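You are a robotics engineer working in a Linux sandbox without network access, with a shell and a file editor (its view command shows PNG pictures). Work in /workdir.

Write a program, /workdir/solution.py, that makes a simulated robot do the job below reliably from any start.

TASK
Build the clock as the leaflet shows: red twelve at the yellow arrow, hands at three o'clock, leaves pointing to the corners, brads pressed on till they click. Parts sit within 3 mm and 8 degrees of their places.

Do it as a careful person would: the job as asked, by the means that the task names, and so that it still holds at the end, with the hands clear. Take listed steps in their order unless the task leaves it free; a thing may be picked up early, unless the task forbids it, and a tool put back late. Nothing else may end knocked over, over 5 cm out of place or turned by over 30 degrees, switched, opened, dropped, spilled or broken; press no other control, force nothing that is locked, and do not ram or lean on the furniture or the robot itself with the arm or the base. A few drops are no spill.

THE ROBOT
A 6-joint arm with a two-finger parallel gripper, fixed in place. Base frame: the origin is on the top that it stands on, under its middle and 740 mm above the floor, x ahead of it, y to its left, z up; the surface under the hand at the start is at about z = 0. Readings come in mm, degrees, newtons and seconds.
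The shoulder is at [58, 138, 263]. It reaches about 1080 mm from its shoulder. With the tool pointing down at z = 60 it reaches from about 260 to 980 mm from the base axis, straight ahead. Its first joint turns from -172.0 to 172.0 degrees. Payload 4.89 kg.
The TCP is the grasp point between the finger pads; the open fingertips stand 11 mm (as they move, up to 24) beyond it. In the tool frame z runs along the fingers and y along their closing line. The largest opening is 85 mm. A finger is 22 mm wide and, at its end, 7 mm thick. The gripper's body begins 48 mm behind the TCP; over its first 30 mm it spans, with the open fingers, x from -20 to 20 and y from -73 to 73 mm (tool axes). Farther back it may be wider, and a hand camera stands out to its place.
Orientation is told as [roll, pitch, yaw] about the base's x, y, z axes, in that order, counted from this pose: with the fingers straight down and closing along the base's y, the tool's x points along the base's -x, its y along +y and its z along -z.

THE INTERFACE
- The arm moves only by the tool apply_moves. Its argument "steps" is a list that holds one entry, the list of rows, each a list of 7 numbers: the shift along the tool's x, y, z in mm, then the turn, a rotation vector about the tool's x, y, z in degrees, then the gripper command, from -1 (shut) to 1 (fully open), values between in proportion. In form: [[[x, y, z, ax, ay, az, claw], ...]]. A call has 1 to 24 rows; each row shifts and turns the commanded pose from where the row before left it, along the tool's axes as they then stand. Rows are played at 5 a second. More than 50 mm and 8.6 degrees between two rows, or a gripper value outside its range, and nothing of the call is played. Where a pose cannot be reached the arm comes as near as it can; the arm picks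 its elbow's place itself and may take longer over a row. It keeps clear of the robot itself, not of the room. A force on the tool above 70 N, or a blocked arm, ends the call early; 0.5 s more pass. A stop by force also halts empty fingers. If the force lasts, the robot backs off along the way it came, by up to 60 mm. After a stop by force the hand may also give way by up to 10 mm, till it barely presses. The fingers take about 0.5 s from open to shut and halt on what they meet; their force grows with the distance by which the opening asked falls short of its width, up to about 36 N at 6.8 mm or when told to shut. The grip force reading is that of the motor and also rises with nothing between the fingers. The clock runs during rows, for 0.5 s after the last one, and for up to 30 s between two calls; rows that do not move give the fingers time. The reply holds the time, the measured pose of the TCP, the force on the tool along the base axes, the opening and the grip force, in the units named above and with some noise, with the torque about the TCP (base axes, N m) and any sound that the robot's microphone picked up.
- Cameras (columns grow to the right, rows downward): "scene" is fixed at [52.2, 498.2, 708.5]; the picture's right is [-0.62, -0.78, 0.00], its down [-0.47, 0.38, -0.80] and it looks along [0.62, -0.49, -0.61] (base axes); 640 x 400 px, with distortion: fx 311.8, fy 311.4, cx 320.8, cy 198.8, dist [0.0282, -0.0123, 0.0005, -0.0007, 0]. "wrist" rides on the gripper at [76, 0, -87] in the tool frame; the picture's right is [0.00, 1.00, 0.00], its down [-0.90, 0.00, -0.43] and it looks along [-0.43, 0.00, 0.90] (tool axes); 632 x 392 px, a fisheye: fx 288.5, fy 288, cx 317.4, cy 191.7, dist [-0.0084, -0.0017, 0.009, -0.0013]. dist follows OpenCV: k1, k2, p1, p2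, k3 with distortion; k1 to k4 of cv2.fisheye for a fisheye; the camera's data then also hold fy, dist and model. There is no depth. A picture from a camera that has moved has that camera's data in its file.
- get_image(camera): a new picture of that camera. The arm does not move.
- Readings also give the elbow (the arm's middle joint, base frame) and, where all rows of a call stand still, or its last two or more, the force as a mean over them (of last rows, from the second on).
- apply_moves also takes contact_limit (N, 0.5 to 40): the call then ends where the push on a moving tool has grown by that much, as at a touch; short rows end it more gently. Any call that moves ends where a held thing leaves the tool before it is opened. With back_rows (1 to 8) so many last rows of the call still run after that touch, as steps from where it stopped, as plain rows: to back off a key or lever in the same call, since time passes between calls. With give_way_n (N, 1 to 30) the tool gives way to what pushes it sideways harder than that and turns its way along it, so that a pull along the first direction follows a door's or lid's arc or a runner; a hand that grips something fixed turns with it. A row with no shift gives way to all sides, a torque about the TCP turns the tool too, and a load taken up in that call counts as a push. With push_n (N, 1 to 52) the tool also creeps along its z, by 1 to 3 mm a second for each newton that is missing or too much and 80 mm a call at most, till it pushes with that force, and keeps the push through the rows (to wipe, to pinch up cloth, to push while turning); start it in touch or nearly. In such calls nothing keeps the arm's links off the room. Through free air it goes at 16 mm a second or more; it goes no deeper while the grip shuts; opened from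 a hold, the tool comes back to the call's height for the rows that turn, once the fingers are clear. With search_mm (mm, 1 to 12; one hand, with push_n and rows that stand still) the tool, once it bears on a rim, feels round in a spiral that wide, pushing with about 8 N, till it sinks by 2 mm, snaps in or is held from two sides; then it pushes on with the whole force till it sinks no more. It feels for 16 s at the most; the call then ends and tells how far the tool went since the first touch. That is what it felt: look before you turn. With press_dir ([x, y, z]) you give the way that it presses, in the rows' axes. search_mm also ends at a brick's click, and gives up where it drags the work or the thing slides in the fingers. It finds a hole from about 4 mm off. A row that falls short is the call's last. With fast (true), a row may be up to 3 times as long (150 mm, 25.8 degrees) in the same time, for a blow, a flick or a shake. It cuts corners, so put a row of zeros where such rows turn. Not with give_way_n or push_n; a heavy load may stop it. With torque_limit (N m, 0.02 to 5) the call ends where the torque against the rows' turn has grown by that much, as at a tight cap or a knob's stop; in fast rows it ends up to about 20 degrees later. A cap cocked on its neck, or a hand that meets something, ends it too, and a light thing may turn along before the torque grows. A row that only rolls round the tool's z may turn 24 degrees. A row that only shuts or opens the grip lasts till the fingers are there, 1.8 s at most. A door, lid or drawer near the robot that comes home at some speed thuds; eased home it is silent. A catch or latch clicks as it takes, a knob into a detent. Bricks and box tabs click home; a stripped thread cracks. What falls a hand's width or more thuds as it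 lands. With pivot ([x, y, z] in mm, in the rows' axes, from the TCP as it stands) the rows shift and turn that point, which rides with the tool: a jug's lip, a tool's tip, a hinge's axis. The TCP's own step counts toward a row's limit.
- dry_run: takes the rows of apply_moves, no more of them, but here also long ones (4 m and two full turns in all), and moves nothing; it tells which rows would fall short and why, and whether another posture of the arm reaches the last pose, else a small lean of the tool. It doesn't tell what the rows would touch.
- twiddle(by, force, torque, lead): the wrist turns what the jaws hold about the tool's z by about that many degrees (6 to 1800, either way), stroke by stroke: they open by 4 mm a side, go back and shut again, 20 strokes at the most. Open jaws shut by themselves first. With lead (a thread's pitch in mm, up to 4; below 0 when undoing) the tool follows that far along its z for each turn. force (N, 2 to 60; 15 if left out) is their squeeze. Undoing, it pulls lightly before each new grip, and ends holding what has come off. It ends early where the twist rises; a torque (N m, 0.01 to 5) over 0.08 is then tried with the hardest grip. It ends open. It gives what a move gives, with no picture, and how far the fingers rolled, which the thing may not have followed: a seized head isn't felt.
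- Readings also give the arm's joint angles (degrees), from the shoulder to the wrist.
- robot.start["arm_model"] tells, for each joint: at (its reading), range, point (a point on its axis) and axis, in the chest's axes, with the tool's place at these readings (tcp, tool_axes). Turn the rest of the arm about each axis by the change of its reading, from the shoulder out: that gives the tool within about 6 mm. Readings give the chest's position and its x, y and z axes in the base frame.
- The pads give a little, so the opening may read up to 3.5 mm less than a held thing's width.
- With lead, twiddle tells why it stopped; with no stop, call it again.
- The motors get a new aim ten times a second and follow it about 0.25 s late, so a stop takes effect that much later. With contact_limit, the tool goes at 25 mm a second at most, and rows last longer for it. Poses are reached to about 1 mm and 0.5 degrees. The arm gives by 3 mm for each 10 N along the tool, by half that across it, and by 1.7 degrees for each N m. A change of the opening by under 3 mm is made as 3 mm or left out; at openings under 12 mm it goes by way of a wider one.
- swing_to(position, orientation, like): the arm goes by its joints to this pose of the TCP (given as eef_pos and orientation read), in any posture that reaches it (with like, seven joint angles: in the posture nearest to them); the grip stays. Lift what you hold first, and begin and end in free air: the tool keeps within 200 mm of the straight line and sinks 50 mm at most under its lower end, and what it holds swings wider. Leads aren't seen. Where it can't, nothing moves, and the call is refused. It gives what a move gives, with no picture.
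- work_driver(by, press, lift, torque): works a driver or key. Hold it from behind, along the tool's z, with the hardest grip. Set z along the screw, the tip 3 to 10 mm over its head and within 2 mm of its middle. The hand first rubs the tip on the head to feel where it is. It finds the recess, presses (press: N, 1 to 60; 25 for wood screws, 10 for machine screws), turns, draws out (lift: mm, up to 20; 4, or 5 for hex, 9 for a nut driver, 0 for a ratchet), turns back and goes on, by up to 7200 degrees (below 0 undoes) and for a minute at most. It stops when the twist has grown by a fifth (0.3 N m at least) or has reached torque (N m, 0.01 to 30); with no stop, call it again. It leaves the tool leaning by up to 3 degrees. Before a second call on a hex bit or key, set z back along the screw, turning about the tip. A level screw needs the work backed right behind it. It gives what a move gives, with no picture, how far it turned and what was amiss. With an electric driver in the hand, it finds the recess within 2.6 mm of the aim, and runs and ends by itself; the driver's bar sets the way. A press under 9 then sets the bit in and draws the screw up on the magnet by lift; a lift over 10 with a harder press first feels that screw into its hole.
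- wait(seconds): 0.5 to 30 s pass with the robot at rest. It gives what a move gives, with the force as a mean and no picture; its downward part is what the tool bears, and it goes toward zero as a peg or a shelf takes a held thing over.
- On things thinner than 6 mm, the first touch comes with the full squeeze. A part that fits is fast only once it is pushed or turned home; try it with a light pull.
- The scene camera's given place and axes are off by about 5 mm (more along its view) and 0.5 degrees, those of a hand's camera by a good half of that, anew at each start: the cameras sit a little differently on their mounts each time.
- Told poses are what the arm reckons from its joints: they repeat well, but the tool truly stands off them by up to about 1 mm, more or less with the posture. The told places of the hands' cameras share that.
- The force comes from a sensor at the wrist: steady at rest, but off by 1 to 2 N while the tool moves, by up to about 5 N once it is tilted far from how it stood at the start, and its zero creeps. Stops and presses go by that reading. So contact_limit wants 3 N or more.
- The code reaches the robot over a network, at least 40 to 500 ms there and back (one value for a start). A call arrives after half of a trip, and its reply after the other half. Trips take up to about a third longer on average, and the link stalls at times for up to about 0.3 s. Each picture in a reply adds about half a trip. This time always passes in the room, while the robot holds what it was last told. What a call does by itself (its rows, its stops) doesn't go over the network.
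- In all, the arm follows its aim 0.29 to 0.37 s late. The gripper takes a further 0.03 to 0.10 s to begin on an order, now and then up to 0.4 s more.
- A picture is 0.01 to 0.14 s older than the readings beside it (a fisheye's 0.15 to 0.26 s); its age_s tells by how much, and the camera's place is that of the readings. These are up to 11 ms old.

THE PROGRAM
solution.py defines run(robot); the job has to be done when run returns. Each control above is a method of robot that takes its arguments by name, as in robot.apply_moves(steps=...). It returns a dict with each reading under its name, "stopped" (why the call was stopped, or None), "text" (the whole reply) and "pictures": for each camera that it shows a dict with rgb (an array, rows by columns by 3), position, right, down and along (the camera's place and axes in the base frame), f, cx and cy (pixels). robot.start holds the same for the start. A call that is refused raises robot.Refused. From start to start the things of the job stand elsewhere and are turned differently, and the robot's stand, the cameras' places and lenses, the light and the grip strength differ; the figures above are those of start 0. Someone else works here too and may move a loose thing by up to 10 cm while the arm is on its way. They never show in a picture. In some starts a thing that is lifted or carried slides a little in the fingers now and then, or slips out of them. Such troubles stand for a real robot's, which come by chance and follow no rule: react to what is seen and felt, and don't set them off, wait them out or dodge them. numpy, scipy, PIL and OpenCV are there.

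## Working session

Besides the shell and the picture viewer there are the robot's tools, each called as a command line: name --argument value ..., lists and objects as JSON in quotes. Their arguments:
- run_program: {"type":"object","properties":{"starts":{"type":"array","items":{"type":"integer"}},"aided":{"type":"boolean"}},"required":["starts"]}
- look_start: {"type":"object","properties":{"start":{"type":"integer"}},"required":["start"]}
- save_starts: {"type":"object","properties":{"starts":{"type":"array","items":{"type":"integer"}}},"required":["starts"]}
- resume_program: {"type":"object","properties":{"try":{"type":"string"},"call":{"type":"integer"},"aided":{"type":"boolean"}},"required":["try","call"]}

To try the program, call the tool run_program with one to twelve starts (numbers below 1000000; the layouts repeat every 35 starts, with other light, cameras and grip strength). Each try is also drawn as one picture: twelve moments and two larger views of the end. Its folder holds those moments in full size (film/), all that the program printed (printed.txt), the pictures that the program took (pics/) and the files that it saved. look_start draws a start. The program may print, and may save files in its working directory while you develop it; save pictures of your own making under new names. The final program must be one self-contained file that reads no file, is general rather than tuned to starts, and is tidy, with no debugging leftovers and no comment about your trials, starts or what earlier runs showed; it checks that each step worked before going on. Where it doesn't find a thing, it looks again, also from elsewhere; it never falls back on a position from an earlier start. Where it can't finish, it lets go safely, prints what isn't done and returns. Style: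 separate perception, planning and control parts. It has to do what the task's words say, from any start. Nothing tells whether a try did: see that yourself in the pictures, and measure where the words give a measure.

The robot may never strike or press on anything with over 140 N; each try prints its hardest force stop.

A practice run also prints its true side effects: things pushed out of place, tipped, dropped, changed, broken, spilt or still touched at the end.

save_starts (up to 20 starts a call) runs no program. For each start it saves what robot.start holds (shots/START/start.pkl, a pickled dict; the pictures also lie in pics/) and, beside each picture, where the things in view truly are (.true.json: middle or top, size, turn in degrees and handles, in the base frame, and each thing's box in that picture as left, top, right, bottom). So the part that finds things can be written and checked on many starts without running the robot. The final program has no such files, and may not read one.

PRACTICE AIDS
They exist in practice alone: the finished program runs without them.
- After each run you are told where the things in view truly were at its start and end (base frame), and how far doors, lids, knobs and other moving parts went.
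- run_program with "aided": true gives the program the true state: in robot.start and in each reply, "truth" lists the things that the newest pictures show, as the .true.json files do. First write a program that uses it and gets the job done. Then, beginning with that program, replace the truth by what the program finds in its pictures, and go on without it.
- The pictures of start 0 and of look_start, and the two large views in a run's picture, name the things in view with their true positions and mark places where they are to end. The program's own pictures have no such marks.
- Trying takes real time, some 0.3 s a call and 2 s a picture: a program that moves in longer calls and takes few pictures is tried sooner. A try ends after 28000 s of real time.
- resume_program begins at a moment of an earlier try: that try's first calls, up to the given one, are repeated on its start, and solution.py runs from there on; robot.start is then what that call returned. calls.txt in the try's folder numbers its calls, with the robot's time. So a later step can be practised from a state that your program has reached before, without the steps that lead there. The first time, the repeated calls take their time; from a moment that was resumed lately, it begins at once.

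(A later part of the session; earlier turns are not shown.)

View /workdir/v/a.png

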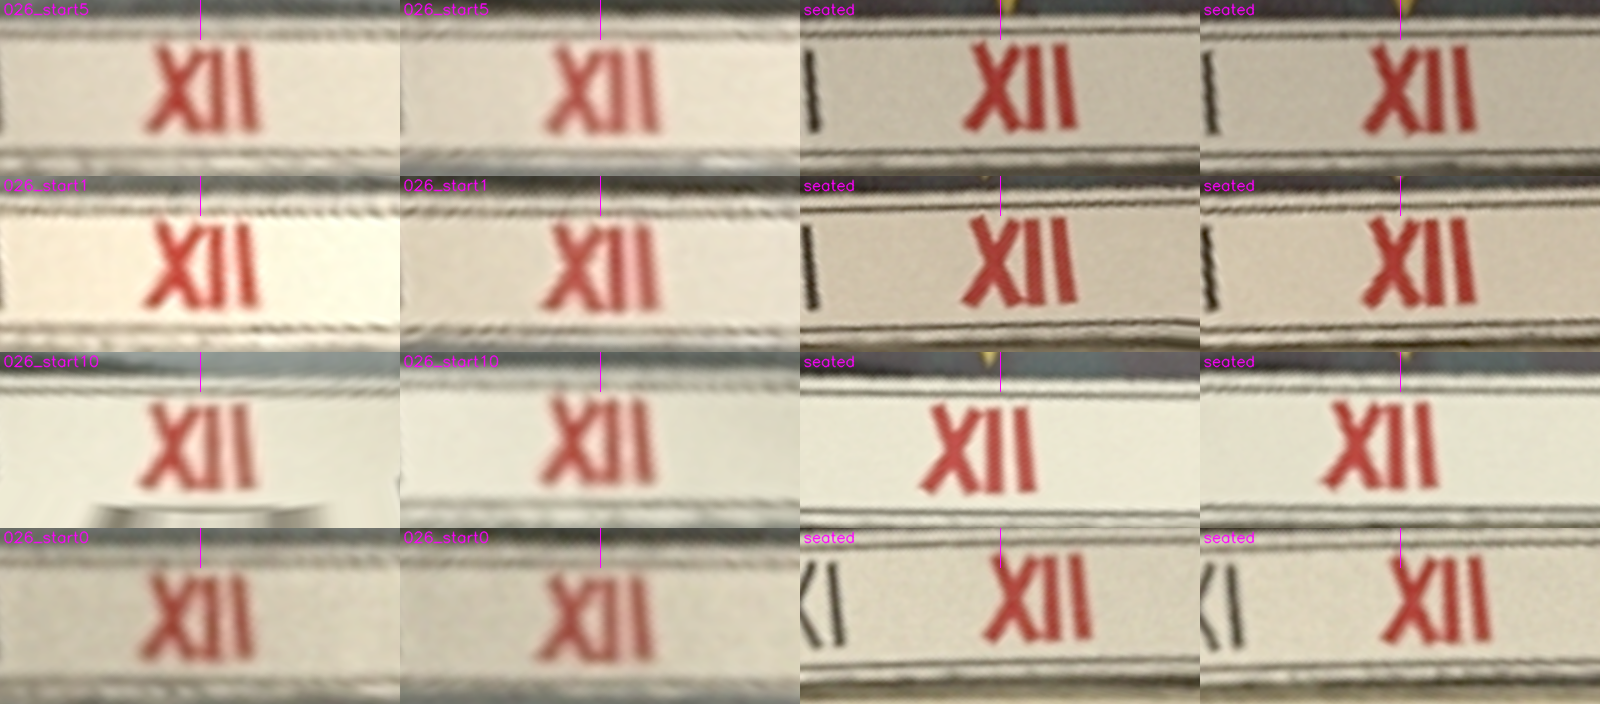

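```bash
cd /workdir && wc -l src/*.py && cat src/a_geometry.py src/c_parts.py
```

```text
   219 src/a_geometry.py
    43 src/b_hand.py
   214 src/c_parts.py
   385 src/d_sight.py
   407 src/e_scene.py
    62 src/g_kinematics.py
   222 src/h_space.py
   261 src/i_grasps.py
    95 src/k_arm.py
   139 src/m_scout.py
   368 src/n_builder.py
    11 src/z_run.py
  2426 total
import contextlib
import functools
import itertools

import cv2
import numpy as np
from scipy import ndimage, sparse
from scipy.spatial.transform import Rotation

# ======================================================================================
# Geometry.  Lengths are in mm, angles in degrees, poses are 4 x 4 matrices.
# ======================================================================================

X, Y, Z = np.eye(3)
TOOL_DOWN = np.diag([-1.0, 1.0, -1.0])


def unit(v):
    v = np.asarray(v, float)
    return v / (np.linalg.norm(v, axis=-1, keepdims=True) + 1e-12)


def turn(axis, degrees):
    return Rotation.from_rotvec(unit(axis) * np.radians(degrees)).as_matrix()


def turn_onto(a, b):
    """The smallest rotation that takes direction a to direction b."""
    axis = np.cross(a, b)
    if np.linalg.norm(axis) < 1e-9:
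        axis = np.cross(a, X if abs(unit(a)[0]) < 0.9 else Y)
    return turn(axis, angle(a, b))


def angle(a, b):
    return np.degrees(np.arccos(np.clip(np.sum(unit(a) * unit(b), axis=-1), -1, 1)))


def heading(v):
    return np.degrees(np.arctan2(v[1], v[0]))


def wrap(degrees):
    return (degrees + 180) % 360 - 180


def pose(position=(0, 0, 0), rotation=None):
    T = np.eye(4)
    T[:3, 3] = position
    if rotation is not None:
        T[:3, :3] = rotation
    return T


def spins(degrees):
    return np.array([pose(rotation=turn(Z, a)) for a in degrees])


def turns_about(point, degrees):
    return pose(point) @ spins(degrees) @ pose(-point)


def invert(T):
    return pose(-T[:3, :3].T @ T[:3, 3], T[:3, :3].T)


def apply(T, points):
    return np.asarray(points, float) @ T[:3, :3].T + T[:3, 3]


def shifted(T, offset):
    return pose(T[:3, 3] + offset, T[:3, :3])


def nudged(T, change):
    """T shifted by change[:3] and turned about its own origin by the vector change[3:]."""
    return pose(T[:3, 3] + change[:3],
                Rotation.from_rotvec(np.radians(change[3:6])).as_matrix() @ T[:3, :3])


def turn_between(A, B):
    """The rotation vector, in A's axes, that leads from pose A to pose B."""
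    return np.degrees(Rotation.from_matrix(A[:3, :3].T @ B[:3, :3]).as_rotvec())


def blend(A, B, share):
    rotation = Rotation.from_rotvec(np.radians(turn_between(A, B)) * share).as_matrix()
    return pose(A[:3, 3] + share * (B[:3, 3] - A[:3, 3]), A[:3, :3] @ rotation)


def distance(A, B):
    return np.linalg.norm(A[:3, 3] - B[:3, 3])


def sphere_directions(count):
    height = 1 - 2 * (np.arange(count) + 0.5) / count
    around = np.arange(count) * np.pi * (3 - np.sqrt(5))
    radius = np.sqrt(1 - height ** 2)
    return np.stack([radius * np.cos(around), radius * np.sin(around), height], axis=1)


# ======================================================================================
# Shapes: triangle meshes that can tell which of their edges a camera sees.
# ======================================================================================

def lathe(profile, sides=24, at=(0, 0, 0)):
    """Triangles of a body of revolution; the (radius, height) profile runs bottom to top."""
    around = np.linspace(0, 2 * np.pi, sides + 1)
    stretch = 2 / (1 + np.cos(np.pi / sides))
    rings = [np.stack([stretch * r * np.cos(around), stretch * r * np.sin(around),
                       np.full(sides + 1, float(h))], axis=1) for r, h in profile]
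    triangles = []
    for low, high in zip(rings, rings[1:]):
        triangles += [np.stack([low[:-1], low[1:], high[1:]], axis=1),
                      np.stack([low[:-1], high[1:], high[:-1]], axis=1)]
    return np.concatenate(triangles) + at


def sheet(corners):
    """Triangles of a flat polygon that is star-shaped about its mean, corners anticlockwise."""
    corners = np.asarray(corners, float)
    middle = np.broadcast_to(corners.mean(axis=0), corners.shape)
    return np.stack([middle, corners, np.roll(corners, -1, axis=0)], axis=1)


def prism(outline, bottom, top):
    low = np.array([(x, y, bottom) for x, y in outline], float)
    high = low + (top - bottom) * Z
    next_low, next_high = np.roll(low, -1, axis=0), np.roll(high, -1, axis=0)
    return np.concatenate([sheet(high), sheet(low[::-1]),
                           np.stack([low, next_low, next_high], axis=1),
                           np.stack([low, next_high, high], axis=1)])


def box(low, high):
    return prism([(low[0], low[1]), (high[0], low[1]), (high[0], high[1]), (low[0], high[1])],
                 low[2], high[2])


def box_points(low, high, spacing):
    ticks = [np.linspace(a, b, 2 + int((b - a) / spacing)) for a, b in zip(low, high)]
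    points = np.stack(np.meshgrid(*ticks), axis=-1).reshape(-1, 3)
    return points[(np.isclose(points, low) | np.isclose(points, high)).any(axis=1)]


def hidden_behind(triangles, eye, points, slack=0.6):
    """Which points have one of the triangles between them and the eye."""
    a, b, c = (triangles[:, k] - eye for k in range(3))
    volume = np.einsum("ij,ij->i", a, np.cross(b, c))
    sides = np.stack([np.cross(b, c), np.cross(c, a), np.cross(a, b)])
    sides = (sides / np.where(np.abs(volume) < 1e-6, np.inf, volume)[:, None]).astype(np.float32)
    rays = (points - eye).astype(np.float32)
    u, v, w = (rays @ side.T for side in sides)
    beyond = 1 + slack / np.linalg.norm(rays, axis=1, keepdims=True)
    return ((u > 0) & (v > 0) & (w > 0) & (u + v + w > beyond)).any(axis=1)


class Shape:
    """A mesh made of pieces, with points spread along its edges."""

    CREASE = 50
    DIRECTIONS = sphere_directions(300)

    def __init__(self, pieces, spacing=1.6):
        pieces = [self._without_slivers(piece) for piece in pieces]
        self.triangles = np.concatenate(pieces)
        self.owner = np.concatenate([np.full(len(piece), k) for k, piece in enumerate(pieces)])
        self._outlines = {}
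        samples = [self._edge_samples(piece, spacing) for piece in pieces]
        self.points, self.tangents, self.left, self.right, self.inward, self.lengths = (
            np.concatenate(column) for column in zip(*samples))
        self.piece = np.concatenate([np.full(len(s[0]), k) for k, s in enumerate(samples)])
        self.crease = angle(self.left, self.right) > self.CREASE
        self.vertices = np.unique(self.triangles.reshape(-1, 3).round(2), axis=0)

    @staticmethod
    def _normals(triangles):
        return unit(np.cross(triangles[:, 1] - triangles[:, 0], triangles[:, 2] - triangles[:, 0]))

    @classmethod
    def _without_slivers(cls, triangles):
        return triangles[np.linalg.norm(cls._normals(triangles), axis=1) > 0.5]

    @classmethod
    def _edge_samples(cls, triangles, spacing):
        edges = {}
        for triangle, normal in zip(triangles.round(4) + 0.0, cls._normals(triangles)):
            for k in range(3):
                ends = tuple(sorted([tuple(triangle[k]), tuple(triangle[k - 1])]))
                edges.setdefault(ends, []).append((normal, triangle[k - 2]))
        rows = []
        for ends, faces in edges.items():
            a, b = np.array(ends)
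            left, right = faces[0][0], faces[1][0] if len(faces) > 1 else -faces[0][0]
            if left @ right > 0.9995:
                continue
            length = np.linalg.norm(b - a)
            count = max(1, round(length / spacing))
            inward = unit(-left - right if left @ right > -0.999 else faces[0][1] - (a + b) / 2)
            rows += [(a + (b - a) * (k + 0.5) / count, (b - a) / length, left, right, inward,
                      length / count) for k in range(count)]
        return [np.array(column) for column in zip(*rows)]

    def visible_edges(self, eye):
        """Indices of the edge samples that show from the eye, and which are on a contour."""
        sight = eye - self.points
        left = np.einsum("ij,ij->i", self.left, sight) > 0
        right = np.einsum("ij,ij->i", self.right, sight) > 0
        contour = left != right
        index = np.flatnonzero(contour | (self.crease & left))
        index = index[~hidden_behind(self.triangles, eye, self.points[index])]
        return index, contour[index]

    def edges_from(self, direction):
        """As visible_edges, for the nearest of a fixed set of directions."""
        nearest = np.argmax(self.DIRECTIONS @ direction)
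        if nearest not in self._outlines:
            self._outlines[nearest] = self.visible_edges(200 * self.DIRECTIONS[nearest])
        return self._outlines[nearest]
# ======================================================================================
# The kit: what its parts look like, where they are held and where they belong.
# A part's z runs along its bore or stem, from the face that it rests on when in place.
# ======================================================================================

# Log-chroma against the mat, its spread along and across the hue, and the log-lightness.
COLOURS = {
    "mat": ((0.0, 0.001), 0.045, 0.04, (-9, 9)),
    "white": ((0.07, 0.03), 0.045, 0.04, (-0.8, 9)),
    "silver": ((0.06, 0.01), 0.04, 0.05, (-1.0, 9)),
    "mirror": ((0.06, 0.01), 2.0, 2.0, (-9, 9)),
    "cream": ((0.10, 0.12), 0.09, 0.04, (-0.8, 9)),
    "black": ((0.06, 0.06), 0.35, 0.2, (-9, -0.8)),
    "wood": ((0.26, 0.32), 0.16, 0.06, (-9, 9)),
    "teal": ((-0.68, 0.0), 0.38, 0.14, (-9, 9)),
    "gold": ((0.28, 0.84), 0.36, 0.09, (-9, 9)),
    "orange": ((0.64, 0.59), 0.33, 0.1, (-9, 9)),
    "red": ((1.05, 0.1), 0.58, 0.2, (-9, 9)),
    "yellow": ((0.22, 0.95), 0.45, 0.13, (-9, 9)),
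    "blue": ((-0.3, -0.37), 0.28, 0.13, (-9, 9)),
    "green": ((-0.37, 0.72), 0.48, 0.24, (-9, 9)),
}

BORE = 3.7
STEM = 14.0


def tube(inner, outer, bottom, top, sides=24):
    return lathe([(inner, bottom), (outer, bottom), (outer, top), (inner, top), (inner, bottom)],
                 sides)


def rod(radius, bottom, top, sides=24, at=(0, 0, 0)):
    return lathe([(0, bottom), (radius, bottom), (radius, top), (0, top)], sides, at)


class Handle:
    """Where the jaws can take a part: closing along its y turned by any of the sides, round a point
    that lies the offset along that line. They bear on upright lines: (across, bottom, top)."""

    def __init__(self, width, lines, sides=range(0, 360, 15), offset=0.0, awkward=0.0):
        self.width, self.sides, self.offset, self.awkward = width, np.array(sides), offset, awkward
        self.lines = [np.array([(across, offset, z) for z in np.arange(bottom + 0.25, top, 0.5)])
                      for across, bottom, top in lines]


class Kind:
    """A kind of part: the coloured pieces that one sees, and the solid that one can touch.

    slack is how far the part's true outline may stray from that of its pieces, and lying_tilt its
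    tilt when it lies loose."""

    def __init__(self, name, pieces, handles, solid=None, middle=None, is_round=True, slack=0.3,
                 lying_tilt=0, is_soft=False):
        self.name, self.handles, self.is_round, self.slack = name, handles, is_round, slack
        self.lying_tilt, self.is_soft = lying_tilt, is_soft
        self.colours = [colour for colour, _ in pieces]
        self.shape = Shape([triangles for _, triangles in pieces])
        self.solid = self.shape.triangles if solid is None else np.concatenate(solid)
        self.corners = np.unique(self.solid.reshape(-1, 3).round(2), axis=0)
        self.has_stem = self.corners[:, 2].min() < -1
        low, high = self.shape.vertices.min(axis=0), self.shape.vertices.max(axis=0)
        self.middle = (low + high) / 2 if middle is None else np.array(middle, float)
        self.radius = np.linalg.norm(self.shape.vertices - self.middle, axis=1).max()

    def squeezed(self, width):
        """The opening to ask for, to hold the part where it is this wide: a soft one gently."""
        return 0.68 * width if self.is_soft else (width - 8) * (width > 22)


def gear(colour, inner, root, tip):
    pieces = [tube(inner, root, 0, 3.8, 36), lathe([(tip, 0), (tip, 3.8)], 36), tube(BORE, 7.8, 0, 12)]
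    return Kind(f"{colour} gear", [(colour, piece) for piece in pieces],
                [Handle(16, [(0, 4, 12)]), Handle(2 * tip, [(0, 0, 4)], awkward=6)],
                [rod(tip, 0, 4), rod(8, 0, 12)], slack=0.4)


def clock_hand(name, length, half_width, widest_at):
    outline = [(2.25, 6), (half_width, widest_at), (0, length), (-half_width, widest_at),
               (-2.25, 6)]
    blade_in_sight = Handle(14, [(0, 0, 9)], (255, 270, 285))
    return Kind(name, [("black", tube(BORE, 6.85, 0, 8.7)), ("black", prism(outline, 0.5, 2.2))],
                [blade_in_sight, Handle(14, [(0, 0, 9)], awkward=2)], middle=(0, 0, 4.5),
                is_round=False)


def stem():
    return lathe([(0, 0.4 - STEM), (1.8, 0.4 - STEM), (3, 2.4 - STEM), (3, 0.5)], 12)


def flower(colour):
    head = lathe([(0, 6.2), (8.5, 6.2), (17.8, 10.7), (17.8, 11.7), (16, 15.2), (2.5, 19.5),
                  (0, 19.5)], 21)
    return Kind(f"{colour} flower",
                [(colour, head), ("green", stem()), ("green", rod(6, 0.5, 6.2, 16))],
                [Handle(35, [(0, 6, 18)])], [stem(), rod(6, 0, 6, 12), rod(17.5, 6, 18)],
                (0, 0, 8), slack=1.0, lying_tilt=54)


def sprig():
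    def blade(direction, length, half_width, heights):
        along = np.array([0.2, 0.4, 0.6, 0.8, 1, 0.8, 0.6, 0.4, 0.2])
        across = np.array([0.45, 0.66, 1, 0.85, 0, -0.85, -1, -0.66, -0.45])
        arch = np.polyval(np.polyfit((0.2, 0.6, 1), heights, 2), along)
        corners = np.stack([half_width * across, length * along, arch], axis=1)
        return "green", sheet(corners) @ turn(Z, direction).T

    def span(side):
        """The grip from the back of the hub to the rim of the fan."""
        across, along, _ = turn(Z, -side) @ fan
        return Handle(along + 26, [(0, 0, 13), (across, 5, 12)], [side], (along + 6) / 2,
                      3 + (side / 40) ** 2)

    hub, fan = lathe([(0, 0), (8, 0), (8, 11), (0, 14)]), np.array([0, 19, 0])
    blades = [blade(-1.5, 36, 6.55, (7, 9, 7)), blade(31.5, 28, 7, (6, 7.5, 8)),
              blade(-34.5, 28, 7, (6, 7.5, 8))]
    return Kind("leaf sprig", [("green", hub), ("green", stem()), *blades],
                [Handle(16, [(0, 0, 13)]), *map(span, (-42, -28, -14, 14, 28, 42))],
                [stem(), rod(8, 0, 14), rod(17, 7, 10, at=fan)], (0, 9, 4), is_round=False, slack=0.6,
                lying_tilt=90, is_soft=True)


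RING = Kind("dial ring", [("cream", tube(43.5, 62, 0, 8, 72))],
            [Handle(20, [(0, 0, 8)], offset=52)])
BOBBIN = Kind("bobbin", [("wood", tube(BORE, 8, 0, 13))], [Handle(16, [(0, 0, 13)])])
TEAL_GEAR, GOLD_GEAR = gear("teal", 16.3, 20.7, 23.8), gear("gold", 20.2, 24.6, 27.7)
WHITE_GEAR, ORANGE_GEAR = gear("white", 12.1, 16.7, 19.8), gear("orange", 21.1, 25.5, 28.6)
HOUR_HAND = clock_hand("hour hand", 34, 5.3, 23.5)
MINUTE_HAND = clock_hand("minute hand", 53, 3.7, 38)
BRAD = Kind("brad", [("silver", lathe([(0, 7.2), (8.1, 7.2), (7.6, 9.2), (6.4, 10.8), (4.2, 11.7), (0, 12)])),
                     ("mirror", tube(3.2, 8, 0, 7.2))], [Handle(16, [(0, 0, 8)])])
BLUE_FLOWER, RED_FLOWER, YELLOW_FLOWER = flower("blue"), flower("red"), flower("yellow")
SPRIG = sprig()
BARE_STEM = Kind("stem", [("green", stem())], [], slack=0.4)
# The most striking kinds come first, so that duller ones are not sought where they lie.
KINDS = [RING, ORANGE_GEAR, GOLD_GEAR, TEAL_GEAR, BLUE_FLOWER, RED_FLOWER, YELLOW_FLOWER, SPRIG,
         WHITE_GEAR, MINUTE_HAND, HOUR_HAND, BOBBIN, BRAD]

# The plaque's frame lies in the middle of its face, y toward the yellow arrow.
PLAQUE_HALF, PLAQUE_THICKNESS = (130, 95), 20
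BOSS_RADIUS, BOSS_HEIGHT = 43, 6
POSTS = {"teal": (-95.4, -58.0, 18), "gold": (-97.3, 52.2, 18), "white": (-55.1, 69.1, 31),
         "orange": (-88.4, -3.0, 31), "arbor": (0, 0, 34.5)}
EYELETS = [(60, 67.6), (98, 27), (98, -27), (60, -67.6), (108, 74.6), (108, -74.6)]


def rectangle(half, height=0):
    return [(sx * half[0], sy * half[1], height) for sx, sy in ((-1, -1), (1, -1), (1, 1), (-1, 1))]


def post(x, y, height):
    return lathe([(3, 0), (3, height - 2), (1.6, height), (0, height)], 12, (x, y, 0))


BOARD = box((*np.negative(PLAQUE_HALF), -PLAQUE_THICKNESS), (*PLAQUE_HALF, 0))
PLAQUE = Shape([BOARD, lathe([(BOSS_RADIUS, BOSS_HEIGHT), (0, BOSS_HEIGHT)], 64),
                sheet([(0, 66, 0.1), (9, 87, 0.1), (-9, 87, 0.1)]),
                *(lathe([(6.25, 0.1), (3.5, 0.1)], 16, (x, y, 0)) for x, y in EYELETS),
                *(post(*place) for place in POSTS.values())], spacing=3)
PLAQUE_SOLID = [BOARD, rod(BOSS_RADIUS, 0, BOSS_HEIGHT + 1, 48),
                *(post(*place) for place in POSTS.values())]
ARROW = (0, 80, 0)


class Seat:
    """A part's place on the plaque; entry is how far above it the part first engages."""

    def __init__(self, name, kind, place, height, entry, yaw=None):
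        self.name, self.kind, self.entry, self.any_turn = name, kind, entry, yaw is None
        self.pose = pose((*place[:2], height), turn(Z, yaw or 0))


def on_post(name, kind, post_name, height, yaw=None):
    return Seat(name, kind, POSTS[post_name], height, POSTS[post_name][2] - height, yaw)


# The seats in the leaflet's order.
SEATS = [
    Seat("dial ring", RING, (0, 0), 0, BOSS_HEIGHT + 3, yaw=0),
    on_post("bobbin for the white gear", BOBBIN, "white", 0),
    on_post("bobbin for the orange gear", BOBBIN, "orange", 0),
    on_post("teal gear", TEAL_GEAR, "teal", 0),
    on_post("gold gear", GOLD_GEAR, "gold", 0),
    on_post("white gear", WHITE_GEAR, "white", 13),
    on_post("orange gear", ORANGE_GEAR, "orange", 13),
    on_post("hour hand", HOUR_HAND, "arbor", 10, yaw=-90),
    on_post("minute hand", MINUTE_HAND, "arbor", 19, yaw=0),
    on_post("brad of the teal gear", BRAD, "teal", 13),
    on_post("brad of the gold gear", BRAD, "gold", 13),
    on_post("brad of the white gear", BRAD, "white", 26),
    on_post("brad of the orange gear", BRAD, "orange", 26),
    on_post("brad of the hands", BRAD, "arbor", 29.5),
    Seat("blue flower", BLUE_FLOWER, EYELETS[0], 0, STEM),
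    Seat("upper red flower", RED_FLOWER, EYELETS[1], 0, STEM),
    Seat("yellow flower", YELLOW_FLOWER, EYELETS[2], 0, STEM),
    Seat("lower red flower", RED_FLOWER, EYELETS[3], 0, STEM),
    Seat("upper leaves", SPRIG, EYELETS[4], 0, STEM, yaw=-47),
    Seat("lower leaves", SPRIG, EYELETS[5], 0, STEM, yaw=-133),
]
# The seats that are looked at once more at the end, in groups that lie close together.
AUDITS = [[SEATS[k] for k in group] for group in ((0, 7, 8), (14, 15, 18), (16, 17, 19))]

# The workplace: a mat, two wooden racks on it, and the leaflet leaning at its far edge.
MAT_HALF, MAT_TOP = (420, 170), 8.0
MAT = Shape([sheet(rectangle(MAT_HALF))], spacing=6)
RACK_HALVES, RACK_HEIGHT = [(125, 20), (55, 20)], 18.0
RACKS = [Shape([sheet(rectangle(half))], spacing=3) for half in RACK_HALVES]
LEAFLET_HALF, LEAFLET_LEAN = (210.5, 151), 29
LEAFLET = Shape([(sheet(rectangle(LEAFLET_HALF)) + (0, LEAFLET_HALF[1], 0))
                 @ turn(X, 90 - LEAFLET_LEAN).T + 6 * Z], spacing=6)


def rack_solid(half):
    return box((-half[0], -half[1], -RACK_HEIGHT), (*half, 0))
```

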